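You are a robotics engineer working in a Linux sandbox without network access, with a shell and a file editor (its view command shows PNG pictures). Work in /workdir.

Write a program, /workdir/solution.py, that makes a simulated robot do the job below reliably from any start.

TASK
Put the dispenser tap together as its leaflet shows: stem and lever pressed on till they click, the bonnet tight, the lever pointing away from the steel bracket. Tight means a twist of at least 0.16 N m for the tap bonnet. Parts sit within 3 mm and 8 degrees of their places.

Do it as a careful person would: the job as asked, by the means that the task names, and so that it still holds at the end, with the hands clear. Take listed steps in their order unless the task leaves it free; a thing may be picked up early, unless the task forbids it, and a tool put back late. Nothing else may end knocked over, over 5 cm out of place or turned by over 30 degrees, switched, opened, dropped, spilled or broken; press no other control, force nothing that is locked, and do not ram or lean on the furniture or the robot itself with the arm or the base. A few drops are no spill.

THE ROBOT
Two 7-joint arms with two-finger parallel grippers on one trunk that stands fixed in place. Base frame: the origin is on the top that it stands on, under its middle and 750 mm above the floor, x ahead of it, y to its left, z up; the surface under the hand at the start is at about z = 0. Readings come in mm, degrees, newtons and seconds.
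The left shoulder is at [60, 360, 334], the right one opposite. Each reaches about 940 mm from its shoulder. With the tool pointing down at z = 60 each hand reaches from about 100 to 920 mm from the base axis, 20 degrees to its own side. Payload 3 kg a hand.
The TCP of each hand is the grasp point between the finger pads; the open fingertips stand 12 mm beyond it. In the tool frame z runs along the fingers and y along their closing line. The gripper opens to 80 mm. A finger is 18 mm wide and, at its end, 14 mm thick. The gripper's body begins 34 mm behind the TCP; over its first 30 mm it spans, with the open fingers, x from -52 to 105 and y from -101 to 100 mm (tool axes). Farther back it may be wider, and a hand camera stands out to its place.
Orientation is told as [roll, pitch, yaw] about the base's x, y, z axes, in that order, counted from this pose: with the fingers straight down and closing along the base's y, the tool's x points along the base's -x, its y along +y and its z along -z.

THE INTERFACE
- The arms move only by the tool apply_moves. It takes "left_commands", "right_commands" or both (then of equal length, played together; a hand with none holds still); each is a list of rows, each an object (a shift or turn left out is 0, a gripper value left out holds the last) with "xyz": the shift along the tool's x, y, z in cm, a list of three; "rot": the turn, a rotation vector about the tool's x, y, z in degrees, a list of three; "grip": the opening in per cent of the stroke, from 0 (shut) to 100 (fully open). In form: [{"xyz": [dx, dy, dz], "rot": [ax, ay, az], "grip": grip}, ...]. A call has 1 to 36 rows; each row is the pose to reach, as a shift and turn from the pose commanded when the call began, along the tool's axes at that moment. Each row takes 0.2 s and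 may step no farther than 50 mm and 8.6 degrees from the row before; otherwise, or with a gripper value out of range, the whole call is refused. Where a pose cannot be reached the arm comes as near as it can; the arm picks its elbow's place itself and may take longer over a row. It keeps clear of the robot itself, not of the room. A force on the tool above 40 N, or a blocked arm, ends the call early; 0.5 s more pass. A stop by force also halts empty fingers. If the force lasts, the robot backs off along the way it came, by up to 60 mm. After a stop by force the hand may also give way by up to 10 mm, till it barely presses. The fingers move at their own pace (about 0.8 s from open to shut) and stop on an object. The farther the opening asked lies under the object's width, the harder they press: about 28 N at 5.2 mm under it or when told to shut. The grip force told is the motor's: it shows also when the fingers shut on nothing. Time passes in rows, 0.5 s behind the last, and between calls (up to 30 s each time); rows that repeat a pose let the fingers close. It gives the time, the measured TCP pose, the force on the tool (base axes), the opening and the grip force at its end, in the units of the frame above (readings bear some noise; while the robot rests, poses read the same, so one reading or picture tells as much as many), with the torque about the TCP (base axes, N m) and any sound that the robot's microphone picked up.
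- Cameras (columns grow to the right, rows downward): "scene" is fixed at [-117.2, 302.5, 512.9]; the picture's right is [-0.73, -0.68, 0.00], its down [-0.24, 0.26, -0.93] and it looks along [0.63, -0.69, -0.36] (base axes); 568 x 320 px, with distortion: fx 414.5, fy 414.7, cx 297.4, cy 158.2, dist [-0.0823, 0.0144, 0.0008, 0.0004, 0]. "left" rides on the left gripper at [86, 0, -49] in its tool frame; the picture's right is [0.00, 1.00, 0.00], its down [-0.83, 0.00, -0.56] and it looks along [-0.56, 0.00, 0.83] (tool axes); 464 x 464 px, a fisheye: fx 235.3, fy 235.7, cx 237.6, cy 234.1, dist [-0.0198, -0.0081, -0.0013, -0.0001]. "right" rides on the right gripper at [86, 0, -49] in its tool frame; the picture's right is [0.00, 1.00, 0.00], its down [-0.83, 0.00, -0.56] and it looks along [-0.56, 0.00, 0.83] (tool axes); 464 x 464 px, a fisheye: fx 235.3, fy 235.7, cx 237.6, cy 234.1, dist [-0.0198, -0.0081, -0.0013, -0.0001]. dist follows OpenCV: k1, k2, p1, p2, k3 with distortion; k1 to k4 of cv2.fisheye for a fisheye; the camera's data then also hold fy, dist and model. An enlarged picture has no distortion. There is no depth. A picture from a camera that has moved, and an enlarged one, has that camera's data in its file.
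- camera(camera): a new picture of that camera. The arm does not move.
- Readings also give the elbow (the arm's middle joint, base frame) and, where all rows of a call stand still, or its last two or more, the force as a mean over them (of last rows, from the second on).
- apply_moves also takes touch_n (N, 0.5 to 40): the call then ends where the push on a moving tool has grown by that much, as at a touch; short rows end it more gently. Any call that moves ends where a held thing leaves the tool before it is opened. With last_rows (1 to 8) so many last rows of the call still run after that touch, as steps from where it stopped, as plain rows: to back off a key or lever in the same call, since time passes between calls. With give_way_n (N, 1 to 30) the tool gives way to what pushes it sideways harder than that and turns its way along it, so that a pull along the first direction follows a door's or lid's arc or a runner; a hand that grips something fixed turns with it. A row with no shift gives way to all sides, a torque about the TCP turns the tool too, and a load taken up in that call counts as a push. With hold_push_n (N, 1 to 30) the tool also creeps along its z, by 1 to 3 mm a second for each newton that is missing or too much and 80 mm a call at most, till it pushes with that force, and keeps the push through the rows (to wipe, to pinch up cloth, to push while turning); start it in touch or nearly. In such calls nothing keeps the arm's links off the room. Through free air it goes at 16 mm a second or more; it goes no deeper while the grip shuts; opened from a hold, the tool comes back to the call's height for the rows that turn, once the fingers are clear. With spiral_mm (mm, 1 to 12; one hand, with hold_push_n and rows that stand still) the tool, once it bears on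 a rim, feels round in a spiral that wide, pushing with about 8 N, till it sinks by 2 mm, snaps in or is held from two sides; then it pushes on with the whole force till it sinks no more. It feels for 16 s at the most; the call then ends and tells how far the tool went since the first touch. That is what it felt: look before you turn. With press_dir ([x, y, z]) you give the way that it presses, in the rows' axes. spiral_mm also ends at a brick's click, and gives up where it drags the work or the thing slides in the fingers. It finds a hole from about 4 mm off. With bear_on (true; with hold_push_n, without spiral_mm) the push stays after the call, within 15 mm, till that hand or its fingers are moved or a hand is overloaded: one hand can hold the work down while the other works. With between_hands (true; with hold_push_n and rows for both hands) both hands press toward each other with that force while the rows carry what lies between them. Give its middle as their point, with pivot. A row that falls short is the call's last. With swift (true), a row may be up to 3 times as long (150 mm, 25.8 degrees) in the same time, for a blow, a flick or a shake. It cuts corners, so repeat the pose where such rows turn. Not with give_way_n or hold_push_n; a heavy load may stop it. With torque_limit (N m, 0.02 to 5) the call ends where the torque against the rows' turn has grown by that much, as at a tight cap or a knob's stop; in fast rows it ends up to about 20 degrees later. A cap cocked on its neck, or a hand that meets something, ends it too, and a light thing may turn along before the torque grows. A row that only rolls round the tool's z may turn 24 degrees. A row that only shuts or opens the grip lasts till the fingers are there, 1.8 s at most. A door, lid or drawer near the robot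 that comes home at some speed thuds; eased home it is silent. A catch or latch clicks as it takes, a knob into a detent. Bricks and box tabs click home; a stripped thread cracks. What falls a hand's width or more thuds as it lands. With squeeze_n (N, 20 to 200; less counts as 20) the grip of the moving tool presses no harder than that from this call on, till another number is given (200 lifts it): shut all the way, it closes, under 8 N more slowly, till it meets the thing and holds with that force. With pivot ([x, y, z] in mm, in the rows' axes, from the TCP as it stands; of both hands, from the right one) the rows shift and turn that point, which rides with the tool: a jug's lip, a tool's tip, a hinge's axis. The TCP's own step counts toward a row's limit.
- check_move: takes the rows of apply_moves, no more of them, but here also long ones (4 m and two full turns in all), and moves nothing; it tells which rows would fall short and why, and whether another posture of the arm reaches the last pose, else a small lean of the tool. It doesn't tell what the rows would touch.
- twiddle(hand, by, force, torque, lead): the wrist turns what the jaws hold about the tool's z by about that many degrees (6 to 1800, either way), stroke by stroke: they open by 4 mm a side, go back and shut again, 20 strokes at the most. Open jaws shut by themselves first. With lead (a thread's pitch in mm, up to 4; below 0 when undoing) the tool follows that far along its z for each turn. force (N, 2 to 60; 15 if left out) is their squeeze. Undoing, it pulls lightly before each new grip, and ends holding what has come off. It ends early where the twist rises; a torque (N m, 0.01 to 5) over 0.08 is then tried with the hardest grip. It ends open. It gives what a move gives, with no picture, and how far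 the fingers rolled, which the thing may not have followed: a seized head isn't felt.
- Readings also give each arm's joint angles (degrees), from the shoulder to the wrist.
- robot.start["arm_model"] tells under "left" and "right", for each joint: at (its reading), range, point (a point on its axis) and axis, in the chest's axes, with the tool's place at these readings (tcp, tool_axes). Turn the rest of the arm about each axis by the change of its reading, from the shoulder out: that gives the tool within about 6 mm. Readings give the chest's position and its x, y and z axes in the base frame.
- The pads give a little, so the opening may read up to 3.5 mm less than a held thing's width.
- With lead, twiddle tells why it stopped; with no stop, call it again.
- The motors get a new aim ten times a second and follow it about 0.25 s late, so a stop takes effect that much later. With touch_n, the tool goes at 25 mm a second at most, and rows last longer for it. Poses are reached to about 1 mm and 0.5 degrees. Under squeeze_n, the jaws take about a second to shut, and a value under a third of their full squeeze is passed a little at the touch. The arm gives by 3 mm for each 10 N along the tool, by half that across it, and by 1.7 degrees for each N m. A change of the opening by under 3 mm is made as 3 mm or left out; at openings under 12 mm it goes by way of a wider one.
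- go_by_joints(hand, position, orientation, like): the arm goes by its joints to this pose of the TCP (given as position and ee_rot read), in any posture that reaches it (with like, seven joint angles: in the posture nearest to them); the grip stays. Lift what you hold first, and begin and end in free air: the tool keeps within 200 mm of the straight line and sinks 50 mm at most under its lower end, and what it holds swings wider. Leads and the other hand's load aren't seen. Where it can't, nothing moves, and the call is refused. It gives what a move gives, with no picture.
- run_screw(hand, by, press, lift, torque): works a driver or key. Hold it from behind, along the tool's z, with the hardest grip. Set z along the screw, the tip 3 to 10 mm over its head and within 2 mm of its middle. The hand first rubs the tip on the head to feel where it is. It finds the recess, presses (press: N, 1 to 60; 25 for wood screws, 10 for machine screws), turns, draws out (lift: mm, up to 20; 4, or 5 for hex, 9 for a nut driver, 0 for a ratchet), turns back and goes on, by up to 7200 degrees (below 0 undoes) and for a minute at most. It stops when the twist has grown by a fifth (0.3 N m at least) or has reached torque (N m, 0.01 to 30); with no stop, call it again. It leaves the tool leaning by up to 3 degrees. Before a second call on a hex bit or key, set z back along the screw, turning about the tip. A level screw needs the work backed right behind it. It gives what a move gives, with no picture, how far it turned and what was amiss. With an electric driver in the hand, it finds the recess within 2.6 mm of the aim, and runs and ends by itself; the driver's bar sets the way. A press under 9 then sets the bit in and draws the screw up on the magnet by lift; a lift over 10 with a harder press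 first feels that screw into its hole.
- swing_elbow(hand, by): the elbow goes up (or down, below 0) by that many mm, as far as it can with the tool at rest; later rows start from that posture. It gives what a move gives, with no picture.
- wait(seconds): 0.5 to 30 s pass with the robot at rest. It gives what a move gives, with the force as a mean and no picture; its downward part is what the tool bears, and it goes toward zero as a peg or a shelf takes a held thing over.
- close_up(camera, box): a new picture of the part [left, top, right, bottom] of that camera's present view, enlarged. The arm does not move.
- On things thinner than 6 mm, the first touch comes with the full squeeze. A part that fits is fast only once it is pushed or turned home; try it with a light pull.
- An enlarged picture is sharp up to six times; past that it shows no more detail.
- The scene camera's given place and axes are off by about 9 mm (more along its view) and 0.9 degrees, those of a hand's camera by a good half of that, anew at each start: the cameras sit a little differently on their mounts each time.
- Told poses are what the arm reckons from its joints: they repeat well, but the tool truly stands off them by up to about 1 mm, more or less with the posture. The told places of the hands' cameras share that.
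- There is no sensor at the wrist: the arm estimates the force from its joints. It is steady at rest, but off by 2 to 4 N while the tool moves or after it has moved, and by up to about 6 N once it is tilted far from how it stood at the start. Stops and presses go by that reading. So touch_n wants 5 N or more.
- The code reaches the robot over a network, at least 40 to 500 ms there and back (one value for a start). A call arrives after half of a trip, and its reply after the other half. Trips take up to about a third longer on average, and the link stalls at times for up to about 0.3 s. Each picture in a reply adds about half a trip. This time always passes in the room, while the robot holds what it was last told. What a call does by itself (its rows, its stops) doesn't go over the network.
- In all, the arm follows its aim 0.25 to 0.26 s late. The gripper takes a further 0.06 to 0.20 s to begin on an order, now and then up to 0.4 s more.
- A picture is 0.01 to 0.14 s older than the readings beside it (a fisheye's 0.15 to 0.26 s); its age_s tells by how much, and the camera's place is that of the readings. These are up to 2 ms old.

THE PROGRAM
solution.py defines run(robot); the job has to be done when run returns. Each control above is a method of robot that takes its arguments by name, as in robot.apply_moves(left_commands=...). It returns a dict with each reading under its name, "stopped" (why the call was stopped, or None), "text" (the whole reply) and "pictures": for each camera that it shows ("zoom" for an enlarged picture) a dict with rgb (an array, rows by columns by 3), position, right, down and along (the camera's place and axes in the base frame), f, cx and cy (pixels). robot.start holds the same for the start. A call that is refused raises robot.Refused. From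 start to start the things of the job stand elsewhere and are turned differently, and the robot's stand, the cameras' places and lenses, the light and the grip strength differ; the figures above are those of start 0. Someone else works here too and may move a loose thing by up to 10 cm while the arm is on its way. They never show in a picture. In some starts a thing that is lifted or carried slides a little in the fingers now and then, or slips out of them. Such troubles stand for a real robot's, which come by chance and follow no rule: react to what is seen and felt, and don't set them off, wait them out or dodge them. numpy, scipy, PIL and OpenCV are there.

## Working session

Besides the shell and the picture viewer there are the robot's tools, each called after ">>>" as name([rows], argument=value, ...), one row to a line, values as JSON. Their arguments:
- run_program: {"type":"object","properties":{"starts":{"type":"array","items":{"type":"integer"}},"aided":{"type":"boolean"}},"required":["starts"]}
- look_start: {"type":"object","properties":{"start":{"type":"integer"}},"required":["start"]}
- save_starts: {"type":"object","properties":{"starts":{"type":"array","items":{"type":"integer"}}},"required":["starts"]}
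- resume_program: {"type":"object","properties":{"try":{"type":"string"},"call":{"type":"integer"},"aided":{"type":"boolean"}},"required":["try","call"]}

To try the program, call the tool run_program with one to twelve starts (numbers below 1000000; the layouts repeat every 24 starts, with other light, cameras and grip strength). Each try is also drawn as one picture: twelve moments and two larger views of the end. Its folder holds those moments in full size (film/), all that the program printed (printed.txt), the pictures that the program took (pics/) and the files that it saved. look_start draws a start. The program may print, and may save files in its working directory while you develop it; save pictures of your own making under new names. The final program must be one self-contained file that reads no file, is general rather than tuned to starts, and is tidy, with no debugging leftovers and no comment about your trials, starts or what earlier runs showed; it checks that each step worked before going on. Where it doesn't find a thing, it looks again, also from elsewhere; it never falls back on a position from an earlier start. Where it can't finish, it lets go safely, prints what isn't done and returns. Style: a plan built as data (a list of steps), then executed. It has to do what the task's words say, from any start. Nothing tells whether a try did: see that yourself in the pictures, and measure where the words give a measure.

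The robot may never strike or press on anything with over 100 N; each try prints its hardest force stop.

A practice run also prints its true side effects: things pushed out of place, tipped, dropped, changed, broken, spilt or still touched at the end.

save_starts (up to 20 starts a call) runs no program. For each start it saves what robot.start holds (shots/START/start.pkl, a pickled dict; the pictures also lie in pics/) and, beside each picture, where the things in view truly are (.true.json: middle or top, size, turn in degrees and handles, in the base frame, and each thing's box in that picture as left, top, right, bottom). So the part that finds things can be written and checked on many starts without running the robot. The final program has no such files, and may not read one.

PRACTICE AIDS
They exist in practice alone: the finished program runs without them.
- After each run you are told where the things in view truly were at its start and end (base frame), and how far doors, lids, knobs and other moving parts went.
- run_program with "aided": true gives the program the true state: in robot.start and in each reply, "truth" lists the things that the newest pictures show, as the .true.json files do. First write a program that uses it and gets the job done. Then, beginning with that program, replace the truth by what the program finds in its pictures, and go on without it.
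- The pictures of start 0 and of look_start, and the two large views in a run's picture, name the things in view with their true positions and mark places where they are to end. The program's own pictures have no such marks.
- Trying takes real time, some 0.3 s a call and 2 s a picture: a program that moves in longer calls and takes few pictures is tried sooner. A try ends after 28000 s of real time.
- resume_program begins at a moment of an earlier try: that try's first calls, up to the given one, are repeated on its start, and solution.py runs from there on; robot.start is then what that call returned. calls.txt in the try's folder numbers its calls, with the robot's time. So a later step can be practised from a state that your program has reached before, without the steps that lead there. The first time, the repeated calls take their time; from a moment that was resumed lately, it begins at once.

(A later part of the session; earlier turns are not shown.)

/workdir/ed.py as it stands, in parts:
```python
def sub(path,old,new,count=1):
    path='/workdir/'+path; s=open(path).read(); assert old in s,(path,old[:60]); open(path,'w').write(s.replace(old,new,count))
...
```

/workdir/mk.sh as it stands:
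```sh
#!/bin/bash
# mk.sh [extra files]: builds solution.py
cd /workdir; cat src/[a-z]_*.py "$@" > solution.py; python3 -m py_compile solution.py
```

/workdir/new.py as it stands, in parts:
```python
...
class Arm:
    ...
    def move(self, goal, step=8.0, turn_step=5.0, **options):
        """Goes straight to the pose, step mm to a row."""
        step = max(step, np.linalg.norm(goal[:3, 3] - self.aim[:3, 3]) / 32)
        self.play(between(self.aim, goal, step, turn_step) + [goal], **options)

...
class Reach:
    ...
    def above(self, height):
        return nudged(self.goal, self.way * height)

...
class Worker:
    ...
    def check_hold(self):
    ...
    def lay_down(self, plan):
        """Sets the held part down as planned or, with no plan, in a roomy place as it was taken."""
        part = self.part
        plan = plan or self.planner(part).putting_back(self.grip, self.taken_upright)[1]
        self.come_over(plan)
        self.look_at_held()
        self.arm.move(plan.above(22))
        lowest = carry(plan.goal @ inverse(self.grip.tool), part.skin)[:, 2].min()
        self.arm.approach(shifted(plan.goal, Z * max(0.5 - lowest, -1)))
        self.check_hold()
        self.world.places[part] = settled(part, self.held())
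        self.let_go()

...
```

```bash
cd /workdir && cat src/g_arm.py src/h_eye.py; cat src/b_models.py
```

```text
# ---------------------------------------------------------------- moving the arm

DOWN = np.diag([-1.0, 1, -1])


def tool_axes(roll, pitch, yaw):
    return Rotation.from_euler("xyz", [roll, pitch, yaw], degrees=True).as_matrix() @ DOWN


class Arm:
    """The right arm: its latest readings, the pose that it was last told and its moves."""

    def __init__(self, robot):
        self.robot, self.clicks = robot, 0
        self.note(robot.start)

    def note(self, reply, aim=None):
        self.tool = pose(reply["right_position"], tool_axes(*reply["right_ee_rot"]))
        self.joints = np.array(reply["right_joint angles"])
        self.force, self.torque = np.array(reply["right_wrist_force"]), np.array(reply["right_torque"])
        self.opening, self.squeeze = reply["right_opening"], reply["right_grip_force"]
        self.stopped = reply["stopped"]
        self.clicks += any("snap" in line or "click" in line for line in reply["text"].splitlines() if "heard" in line)
        short = "out of reach" in reply["text"]
        self.aim = self.tool if aim is None or self.stopped or short else aim
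        if short:
            raise Failed("the arm cannot get there")

    def play(self, tools, opening=None, **options):
        steps = [inverse(self.aim) @ tool for tool in tools]
        grip = {} if opening is None else {"grip": float(np.clip(opening / 0.8, 0, 100))}
        rows = [{"xyz": (s[:3, 3] / 10).tolist(), "rot": turn_of(s[:3, :3]).tolist(), **grip} for s in steps]
        self.note(self.robot.apply_moves(right_commands=rows, **options), tools[-1])

    def open(self, opening):
        """Moves the fingers; a jolt may halt them, and then they are told again."""
        for _ in range(3):
            self.play([self.aim] * 2, opening)
            if not self.stopped:
                return

    def move(self, goal, step=8.0, turn_step=5.0, **options):
        """Goes straight to the pose, step mm to a row."""
        step = max(step, np.linalg.norm(goal[:3, 3] - self.aim[:3, 3]) / 32)
        self.play(between(self.aim, goal, step, turn_step) + [goal], **options)

    def approach(self, goal, shares=(0.5, 0.8, 1)):
        """Goes gently to the pose in legs, each making up for the lag of the last; False if it meets something."""
        start = self.tool
        for share in shares:
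            tool = nudged(start, share * difference(start, goal))
            for _ in range(2):
                self.move(nudged(tool, np.clip(difference(self.tool, self.aim), -1.5, 1.5)), 3, touch_n=7)
                if not self.stopped:
                    break
            else:
                return False
        return True

    def sink(self, depth, limit, step):
        """Goes down in short steps, yielding sideways, till it is that deep, pushes with that force or hears a click.

        Gives the push at the end.
        """
        free, floor, clicks = self.force, self.tool[2, 3] - depth, self.clicks
        for _ in range(int((depth + limit / 3) / step) + 2):
            push, left = self.force - free, self.tool[2, 3] - floor
            if push[2] > limit or left < 0.3 or self.clicks > clicks:
                break
            aside = 0.1 * unit(push * (1, 1, 0)) * max(np.linalg.norm(push[:2]) - 2.5, 0)
            self.move(shifted(self.aim, aside - Z * min(step, left + 0.3)))
            if self.stopped:
                break
        return self.force[2] - free[2]

    def relax(self):
        self.move(self.tool)

    def take_posture(self, joints, halvings=3):
        """Goes by the joints; where the robot finds no way, in shorter legs, and the shortest of them straight."""
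        tool = tool_at(joints)
        orientation = Rotation.from_matrix(tool[:3, :3] @ DOWN).as_euler("xyz", degrees=True)
        try:
            self.note(self.robot.go_by_joints(hand="right", position=tool[:3, 3].tolist(),
                                              orientation=orientation.tolist(), like=joints.tolist()), tool)
        except self.robot.Refused:
            if halvings:
                for leg in ((self.joints + joints) / 2, joints):
                    self.take_posture(leg, halvings - 1)
            else:
                self.move(tool, 12)
        if self.stopped:
            raise Failed("the arm was stopped on its way")
        if abs(link_frames(self.joints) - link_frames(joints))[:, :3, 3].max() > 90:
            raise Failed("the arm took another posture than it should")


# ---------------------------------------------------------------- the hand's camera

class Pads:
    """The edges of the finger pads that the camera sees, as a model in the tool's frame."""

    LINES = np.array([((6.73, 2.04, 11.05), (7.2, 8.54, 10.84)), ((-8.82, 1.01, -5.55), (-8.71, 7.01, -5.75)),
                      ((8.89, 9.48, -5), (8.77, 9.49, 8)), ((7.51, 8.05, -6.11), (-7.5, 8.08, -6.11)),
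                      ((-8.71, 0.06, -5.5), (-8.6, 0, -1.01))])

    def seen(self, view, frame):
        runs = (self.LINES[:, 1] - self.LINES[:, 0]).repeat(10, axis=0)
        points = np.linspace(self.LINES[:, 0], self.LINES[:, 1], 10, axis=1).reshape(-1, 3) + Y * view.opening / 2
        points, runs = (np.vstack([a, a * (1, -1, 1)]) for a in (points, runs))
        shown = view.frames(carry(frame, points))
        return points[shown], unit(runs[shown]), np.linalg.norm(runs[shown], axis=1) / 9


def aimed(place, target, yaw):
    """The tool's pose that has the camera at the place, looking at the target, its picture's foot toward yaw."""
    along = unit(np.subtract(target, place))
    right = unit(np.cross(heading(yaw), along))
    return pose(place, np.c_[right, np.cross(along, right), along]) @ inverse(MOUNT)


class Eye:
    """Takes pictures with the right hand's camera and keeps the estimate of how it is mounted."""

    def __init__(self, robot, arm):
        self.robot, self.arm, self.mount = robot, arm, MOUNT
        self.lens = View(robot.start["pictures"]["right"], np.eye(4), 80, np.eye(4))

    def view(self, picture):
        axes = np.c_[picture["right"], picture["down"], picture["along"]] @ MOUNT[:3, :3].T
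        tool = pose(self.arm.tool[:3, 3], Rotation.from_matrix(axes).as_matrix())
        return View(picture, tool, self.arm.opening, self.mount)

    def wide(self):
        return self.view(self.robot.camera(camera="right")["pictures"]["right"])

    def patch(self, middle, half):
        """An enlarged picture of a square of sight lines, given by their slopes to the camera's axis."""
        corners = box(middle[0] + half * np.array([-1, 1]), middle[1] + half * np.array([-1, 1]), [1])
        u, v = self.lens.project(corners).T.reshape(2, 2, 2)
        edge = len(self.lens.rgb) - 1
        left, top = np.clip([u[0].max(), v[:, 0].max()], 0, edge - 24)
        right, bottom = np.clip([u[1].min(), v[:, 1].min()], [left + 24, top + 24], edge)
        reply = self.robot.close_up(camera="right", box=[int(round(a)) for a in (left, top, right, bottom)])
        return self.view(reply["pictures"]["zoom"])

    def close(self, points, border):
        """An enlarged picture of the points, with a border of so many mm."""
        points = carry(inverse(self.arm.tool @ self.mount), points)
        depth = np.maximum(points[:, 2:], 20)
        slopes = np.clip(points[:, :2] / depth, -1.3, 1.3)
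        low, high = (slopes - border / depth).min(0), (slopes + border / depth).max(0)
        return self.patch((low + high) / 2, max((high - low).max() / 2, 0.17))

    def place_by_pads(self, views):
        """Finds where the camera sits from pictures of the fingers; gives the share of their edges that fits."""
        local = [View(view.picture, np.eye(4), view.opening, MOUNT) for view in views]
        sight = unit(-MOUNT[:3, 3])
        sideways = grid(9, 0.9) @ np.array([Y, np.cross(sight, Y), sight])
        found = search(Pads(), local, [pose(sight * d) for d in range(-21, 22, 2)], sideways, 0.9, 4)
        frame, support = max((fit(Pads(), local, f, springs(20, 20, 20, 0.01, 0.01, 0.01), [2, 1.2, 0.8, 0.5, 0.4])
                              for f in found), key=lambda result: result[1])
        self.mount = inverse(frame) @ MOUNT
        return support


# ---------------------------------------------------------------- the things of the job

def ring(radius, height, outward=1):
    """A hole's rim, drawn as a thin disc that stands just proud of the face around it."""
    return lathe((radius, height - 0.1 * outward), (radius, height + 0.05 * outward))


def paddle():
    a = np.radians(np.arange(0, 91, 15))
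    outline = np.vstack([np.c_[34 + 5.9 * np.cos(a), s * (5 + 5.9 * np.sin(a))] for s in (1, -1)] + [(6, 7), (6, -7)])
    return np.array([(x, y, z) for x, y in outline for z in (13, 17.05)])


def along_x(points, height):
    return points[:, ::-1] + Z * height


RIM = 70.6
# The tap's frame: origin on the table under the bore, x toward the bracket's upright.
TAP = Shape(lathe((8, 37.3), (14, 43), (14, RIM)), ring(11.9, RIM), lathe((5.4, 17.6), (6.4, 37.4), sides=24),
            box((42.1, 44.9), (-29.8, 29.8), (0, 66)), box((-24.8, 44.9), (-29.8, 29.8), (0, 2.4)),
            box((-11.7, 11.7), (-51.7, 51.7), (0, 2.39)), along_x(lathe((8, 5), (8, 42.1), sides=24), 50),
            along_x(lathe((13.9, 37), (13.9, 42.1)), 50),
            *[lathe((5, 2.4), (5, 3.3), sides=20) + y * Y for y in (-42, 42)], spacing=1.5)
TAP_BULK = (lathe((8, 17), (14, 43), (14, RIM), sides=16), box((42, 45), (-30, 30), (0, 66)),
            box((0, 42), (-8, 8), (42, 58)), box((37, 64), (-14, 14), (36, 64)), box((-25, 45), (-30, 30), (0, 2.5)),
            box((-12, 12), (-52, 52), (0, 2.5)), *[lathe((6, 0), (6, 5), sides=8) + y * Y for y in (-42, 42)])
NUT = Shape(along_x(lathe((15, 45), (15, 54), sides=16), 50), along_x(lathe((9, 54), (9, 64), sides=16), 50))
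# What the body hides of a part that sits in its bore.
BORE = Shape(lathe((11.9, 37), (11.9, 65.5)))
BOARD_TOP = 14.0
PEGS = [lathe((4, BOARD_TOP), (4, 26), sides=16) + (x, y, 0) for x, y in ((51.4, -40), (32.5, -13.2), (50.8, 31.3))]
BOARD = Shape(box((-82.5, 82.5), (-60, 60), (0, BOARD_TOP)), ring(10.3, BOARD_TOP) + (-54.9, 29.9, 0),
              ring(3.7, BOARD_TOP) + (0.3, 29.9, 0), *PEGS, spacing=2.5)
# The leaflet's frame: origin in the middle of its front foot, x toward its back.
LEAFLET = Shape(np.vstack([box((0, 192), (-210, 210), [0]), box([96], (-210, 210), [265])]), spacing=6)
LEAFLET_BULK = np.vstack([box((0, 192), (-210, 210), [0]), box((94, 98), (-210, 210), [265])])

# The kit next to this one, from the near right corner of its board: that board with its parts, its leaflet, the rest.
OTHER_KIT = (box((0, 178), (0, 600), (0, 140)), box((265, 600), (115, 600), (0, 280)),
             box((-40, 600), (230, 600), (0, 280)))


class Grip:
    """A way to hold a part: the point held and the tool's pose in the part's frame, the width held and a cost.

    give: how far short of that pose the fingers may stay. twists: how far askew they may close.
    firm: whether it can put the part in. In a rough one the part may sit anyhow: it only takes it to a roomier place.
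    """

    def __init__(self, point, tool, width, cost=0.0, give=3, twists=(0,), firm=True, rough=False):
        self.point, self.tool, self.width, self.cost = np.array(point, float), tool, width, cost
        self.give, self.twists, self.firm, self.rough = give, twists, firm and not rough, rough

    def like(self, tool):
        """The same grip as it has truly come about."""
        return Grip(self.point, tool, self.width, give=self.give, firm=self.firm, rough=self.rough)


def grip_at(point, closing, pitch, depth, width, cost, aside=0, **options):
    """A grip on a point that lies depth beyond the TCP and aside of it, the hand pitched about its closing line."""
    fingers = turn(pitch * closing) @ (-Z if abs(closing[2]) < 0.5 else X)
    axes = np.c_[np.cross(closing, fingers), closing, fingers]
    cost += abs(aside) / 2 + (pitch % 15 > 0)
    return Grip(point, pose(point - axes @ (aside, 0, depth), axes), width, cost, **options)


class Part:
    """A loose part. Its frame's z is its axis, pointing up when it sits in the tap.

    Heights of its origin in the tap: seat when it is home, landing where it first comes to rest, brink where it
    is about to enter, entered once it is surely in, and shelf where it stops if it misses a narrow hole.
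    fall: how far above its landing it may be let go.
    rests: which way is up, in its own frame, as it lies on a table; handiest first.
    sure: the share of its edges that fits in a good sighting. sway: how far a picture may correct its slant.
    soft: how far under its width the fingers close, if they are not to shut hard.
    play: how far off the axis it may sit. coils: edges that show only close up. As they fit nearly anyhow,
    an unusual pose must then fit by far better.
    """

    def __init__(self, name, solids, marks, heights, fall, rests, grips, sure, round_=True, sway=2.0, soft=None,
                 clicks=False, play=0.0, coils=(), shelf=None):
        self.name, self.fall, self.grips, self.sure, self.sway, self.play = name, fall, grips, sure, sway, play
        self.seat, self.landing, self.entered, self.brink, self.shelf = *heights, shelf
        self.rests, self.round, self.soft, self.clicks = [unit(up) for up in rests], round_, soft, clicks
        self.shape, self.doubt = Shape(*solids, *marks, *coils, spacing=0.8, fine=len(coils)), 0.2 if coils else 0.08
        self.crisp = soft is None and not coils
        self.bulk = [cloud if len(cloud) % 40 else cloud[::2] for cloud in solids]
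        self.skin = skin(2, *self.bulk)
        self.middle = (self.shape.points.min(0) + self.shape.points.max(0)) / 2
        self.top = self.shape.points[:, 2].max()
        self.radius = np.linalg.norm(self.shape.points - self.middle, axis=1).max()

    def lying(self, axes, place):
        """Its pose with those axes, its middle over the place and its lowest point level with it."""
        x, y, _ = place - axes @ self.middle
        return pose((x, y, place[2] - (self.shape.points @ axes[2]).min()), axes)

    def resting(self, up, yaws, place):
        """Its poses at the place with that side up, as far as they differ."""
        yaws = yaws[:1] if self.round and abs(up[2]) > 0.99 else yaws
        return [self.lying(turn(yaw * Z) @ swing(up, Z), place) for yaw in yaws]

    def squeezed(self, axis, opening):
        """Its shape between the fingers, which close along that axis of its own; a soft part bulges across that."""
        if self.soft is None:
            return self.shape
        share = np.clip(opening / np.ptp(self.shape.points @ axis), 0.3, 1)
        stretch = share * np.outer(axis, axis) + share ** -0.15 * (np.eye(3) - np.outer(axis, axis))
        return Shape(*[self.middle + (cloud - self.middle) @ stretch for cloud in self.shape.clouds], spacing=0.8)

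    def unspun(self, frame, like):
        """The same pose to this part, but turned about its axis as the other one is."""
        return pose(frame[:3, 3], swing(like[:3, 2], frame[:3, 2]) @ like[:3, :3]) if self.round else frame


def leaning(degrees):
    return turn(-degrees * Y) @ Z


PITCHES = range(-175, 181, 5)
ASKEW = (0, -10, 10, -20, 20, -30, 30, -40, 40)


def pitch_cost(pitch):
    """Grips from above are best; from below, those that lean far, as they can turn the part over."""
    return abs(pitch) / 10 + max(abs(pitch) - 135, 0) / 3


def round_grips(height, depth, width, cost=0, give=5):
    return [grip_at(height * Z, Y, pitch, depth, width, cost + pitch_cost(pitch), aside, give=give)
            for pitch in PITCHES for aside in (0, -5, 5)]


def stem_grips():
    return [grip_at(height * Z, Y, pitch, 7.5, 7, cost + abs(abs(pitch) - 85) / 8, twists=ASKEW)
            for height, cost in ((27, 0), (31, 1.5), (36, 4)) for pitch in PITCHES]


def lever_grips():
    """By the hub, where the paddle leaves the pads ten degrees of play; or end to end, to roll it right side up."""
    places = [((0, 0, 10), heading(90 + by), 17.9, abs(by) / 6, dict(give=8, twists={0, by, 2 * by, 3 * by}))
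              for by in (0, -10, 10)] + [((15.5, 0, 14), X, 48.9, 5, dict(give=5, firm=False))]
    return [grip_at(np.array(point), side * closing, pitch, 6, width, cost + pitch_cost(pitch), aside, **options)
            for point, closing, width, cost, options in places
            for side in (1, -1) for pitch in PITCHES for aside in (0, -5, 5) if abs(pitch) < 110 or closing is X]


CUP = Part("seal cup", [lathe((5.8, 0), (9.9, 5.8), (9.9, 20))], [ring(4.8, 20)],
           heights=(46, 46, 69.3, RIM), fall=20, rests=[Z, X, -Z],
           grips=round_grips(17, 7, 19.8, give=3) + round_grips(9, 7, 19.8, 2), sure=0.65, sway=1, soft=5)
STEM = Part("stem", [lathe((2.55, 0), (3.5, 1.22), (3.5, 8.8), sides=24), lathe((7.48, 8.83), (7.48, 10.9)),
                     lathe((3.5, 10.93), (3.5, 37.8), (2.55, 39.04), sides=24)], [],
            heights=(57.2, 58, 62, RIM), shelf=66, fall=0, rests=[leaning(98.4)],
            grips=stem_grips(), sure=0.52, clicks=True)
SPRING = Part("spring", [lathe((6, 0), (6.5, 0.7), (6.5, 11.4))], [ring(5.35, 11.4), ring(5.35, 0, -1)],
              heights=(68, 68, 90, 96), fall=12, rests=[Z, X],
              grips=round_grips(7.5, 7, 13.6), sure=0.55, sway=0.2, play=1.6,
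              coils=[lathe((6.4, z - 0.1), (6.55, z), (6.4, z + 0.1)) for z in (3, 5.7, 8.4)])
BONNET = Part("bonnet", [lathe((18, 0), (18, 13.1), (11.5, 20.8))], [ring(3.9, 20.8), ring(14.3, 0, -1)],
              heights=(63.3, 67.8, 73, 96), fall=3, rests=[Z, X, -Z],
              grips=round_grips(8, 5, 36), sure=0.6)
LEVER = Part("lever", [lathe((8.95, 0), (8.95, 17.1), (8, 18.1)), paddle()], [ring(4, 0, -1)],
             heights=(84.2, 85.3, 90, 96), shelf=96, fall=2, rests=[leaning(22), Y, -Y, -Z],
             grips=lever_grips(), sure=0.6, round_=False, clicks=True)
PARTS = (CUP, STEM, SPRING, BONNET, LEVER)
```

```bash
cd /workdir && cat ed.py && grep -n "stopped" src/*.py | head -20 && grep -h "left the tool" runs/04*/log.txt | cut -c1-260 | head
```

```text
def sub(path,old,new,count=1):
    path='/workdir/'+path; s=open(path).read(); assert old in s,(path,old[:60]); open(path,'w').write(s.replace(old,new,count))
def cut(path,start,end,new):
    path='/workdir/'+path; s=open(path).read(); a=s.index(start); b=s.index(end,a) if end else len(s); open(path,'w').write(s[:a]+new+s[b:])
A,B,C,D,E,G,H,I,J,K,L=['src/%s.py'%n for n in 'a_core b_models c_vision d_kinematics e_collision g_arm h_eye i_survey j_plan k_hand l_job'.split()]
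src/g_arm.py:24:        self.stopped = reply["stopped"]
src/g_arm.py:27:        self.aim = self.tool if aim is None or self.stopped or short else aim
src/g_arm.py:41:            if not self.stopped:
src/g_arm.py:56:                if not self.stopped:
src/g_arm.py:74:            if self.stopped:
src/g_arm.py:94:        if self.stopped:
src/g_arm.py:95:            raise Failed("the arm was stopped on its way")
src/k_hand.py:422:                if arm.stopped or height < part.seat + 0.5:
#47 t52 ap 2  [ 201.1 -215.8   23.4] [-6,31,48,155,138,-16,-83] F [-1.  -1.9  0.3] 0.14 op 13.2 25  STOP stopped in row 2 : the held thing left the tool; the commanded pose is 
#77 t99 ap 2  [ 220.7 -127.5   24.4] [43,22,-3,150,-137,-8,-100] F [ 0.3 -0.3  2. ] 0.08 op 13.0 25  STOP stopped in row 2 : the held thing left the tool; the commanded pose is 
#128 t232 go   [ 204.1 -170.9  137.6] [148,16,-105,158,-148,-28,-48] F [1.7 0.4 0.1] 0.07 op 0.0 29  dev 32 STOP stopped : the held thing left the tool; the commanded pose is now the  heard: thud
#84 t151 ap 9  [ 219.6 -125.2   24.2] [43,21,23,152,131,-7,-165] F [ 0.3  1.  -0.3] -0.13 op 12.9 31  STOP stopped in row 1 : the held thing left the tool; the commanded pose is 
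#48 t58 ap 2  [ 219.3 -570.8   23.2] [26,40,-63,156,-121,-5,32] F [ 1.7 -0.7 -0.1] 0.03 op 14.7 10  STOP stopped in row 2 : the held thing left the tool; the commanded pose is 
#46 t57 ap 2  [ 372.8 -501.2   23.9] [36,28,-43,154,-74,28,-14] F [-1.8 -0.9  0.8] 0.37 op 12.5 28  STOP stopped in row 2 : the held thing left the tool; the commanded pose is 
#47 t66 ap 2  [ 419.6 -381.5   23.6] [65,38,-56,147,54,40,-47] F [ 1.7  0.8 -1.8] 0.18 op 13.0 27  STOP stopped in row 2 : the held thing left the tool; the commanded pose is 
#48 t68 ap 2  [ 223.4 -264.3   24.1] [82,32,-51,158,-131,-17,83] F [2.5 2.2 3.9] -0.11 op 15.6 3  STOP stopped in row 2 : the held thing left the tool; the commanded pose is 
#78 t1288 go   [227.9 -71.2 128.4] [40,-10,26,166,124,17,-140] F [-1.4  1.6 -0.6] -0.13 op 0.0 7  dev 4 STOP stopped : the held thing left the tool; the commanded pose is now the  heard: thud
#46 t62 ap 2  [ 402.1 -648.9   21.9] [-11,27,-21,141,-119,30,-9] F [ 2.1 -0.6 -0.2] 0.19 op 12.5 37  STOP stopped in row 2 : the held thing left the tool; the commanded pose is head pan, tilt: [-52.9, 40.6]
```

```bash
cd /workdir && python3 - <<'E'
from ed import *
sub(K,"""        self.arm.move(plan.above(22))
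        lowest""","""        self.arm.move(plan.above(22))
        self.check_hold()
        lowest""")
E
./mk.sh dbg.py; cat tb.sh
```

```text
#!/bin/bash
# tb.sh RUN : troubles per start
for d in /workdir/runs/$(printf %03d $1)_start*; do f=$d/log.txt
echo "== ${d##*start} picks $(grep -c '^PICK' $f) rough $(grep -c ' rough ' $f) laid $(grep -c '^LAY_DOWN' $f) sunk $(grep -c '^SUNK' $f) refused $(grep -c '^REFUSED' $f) tw $(grep '^TWIST' $f | tail -2 | cut -c6- | tr -d '\n') $(grep '^END' $f)"
grep -h "^While\|CRASH\|thud\|passed its limit\|blocked\|changed by as much" $f | sed 's/  */ /g; s/While trying to //; s/\[[-0-9,]*\] F.*STOP//' | cut -c1-150
done
```

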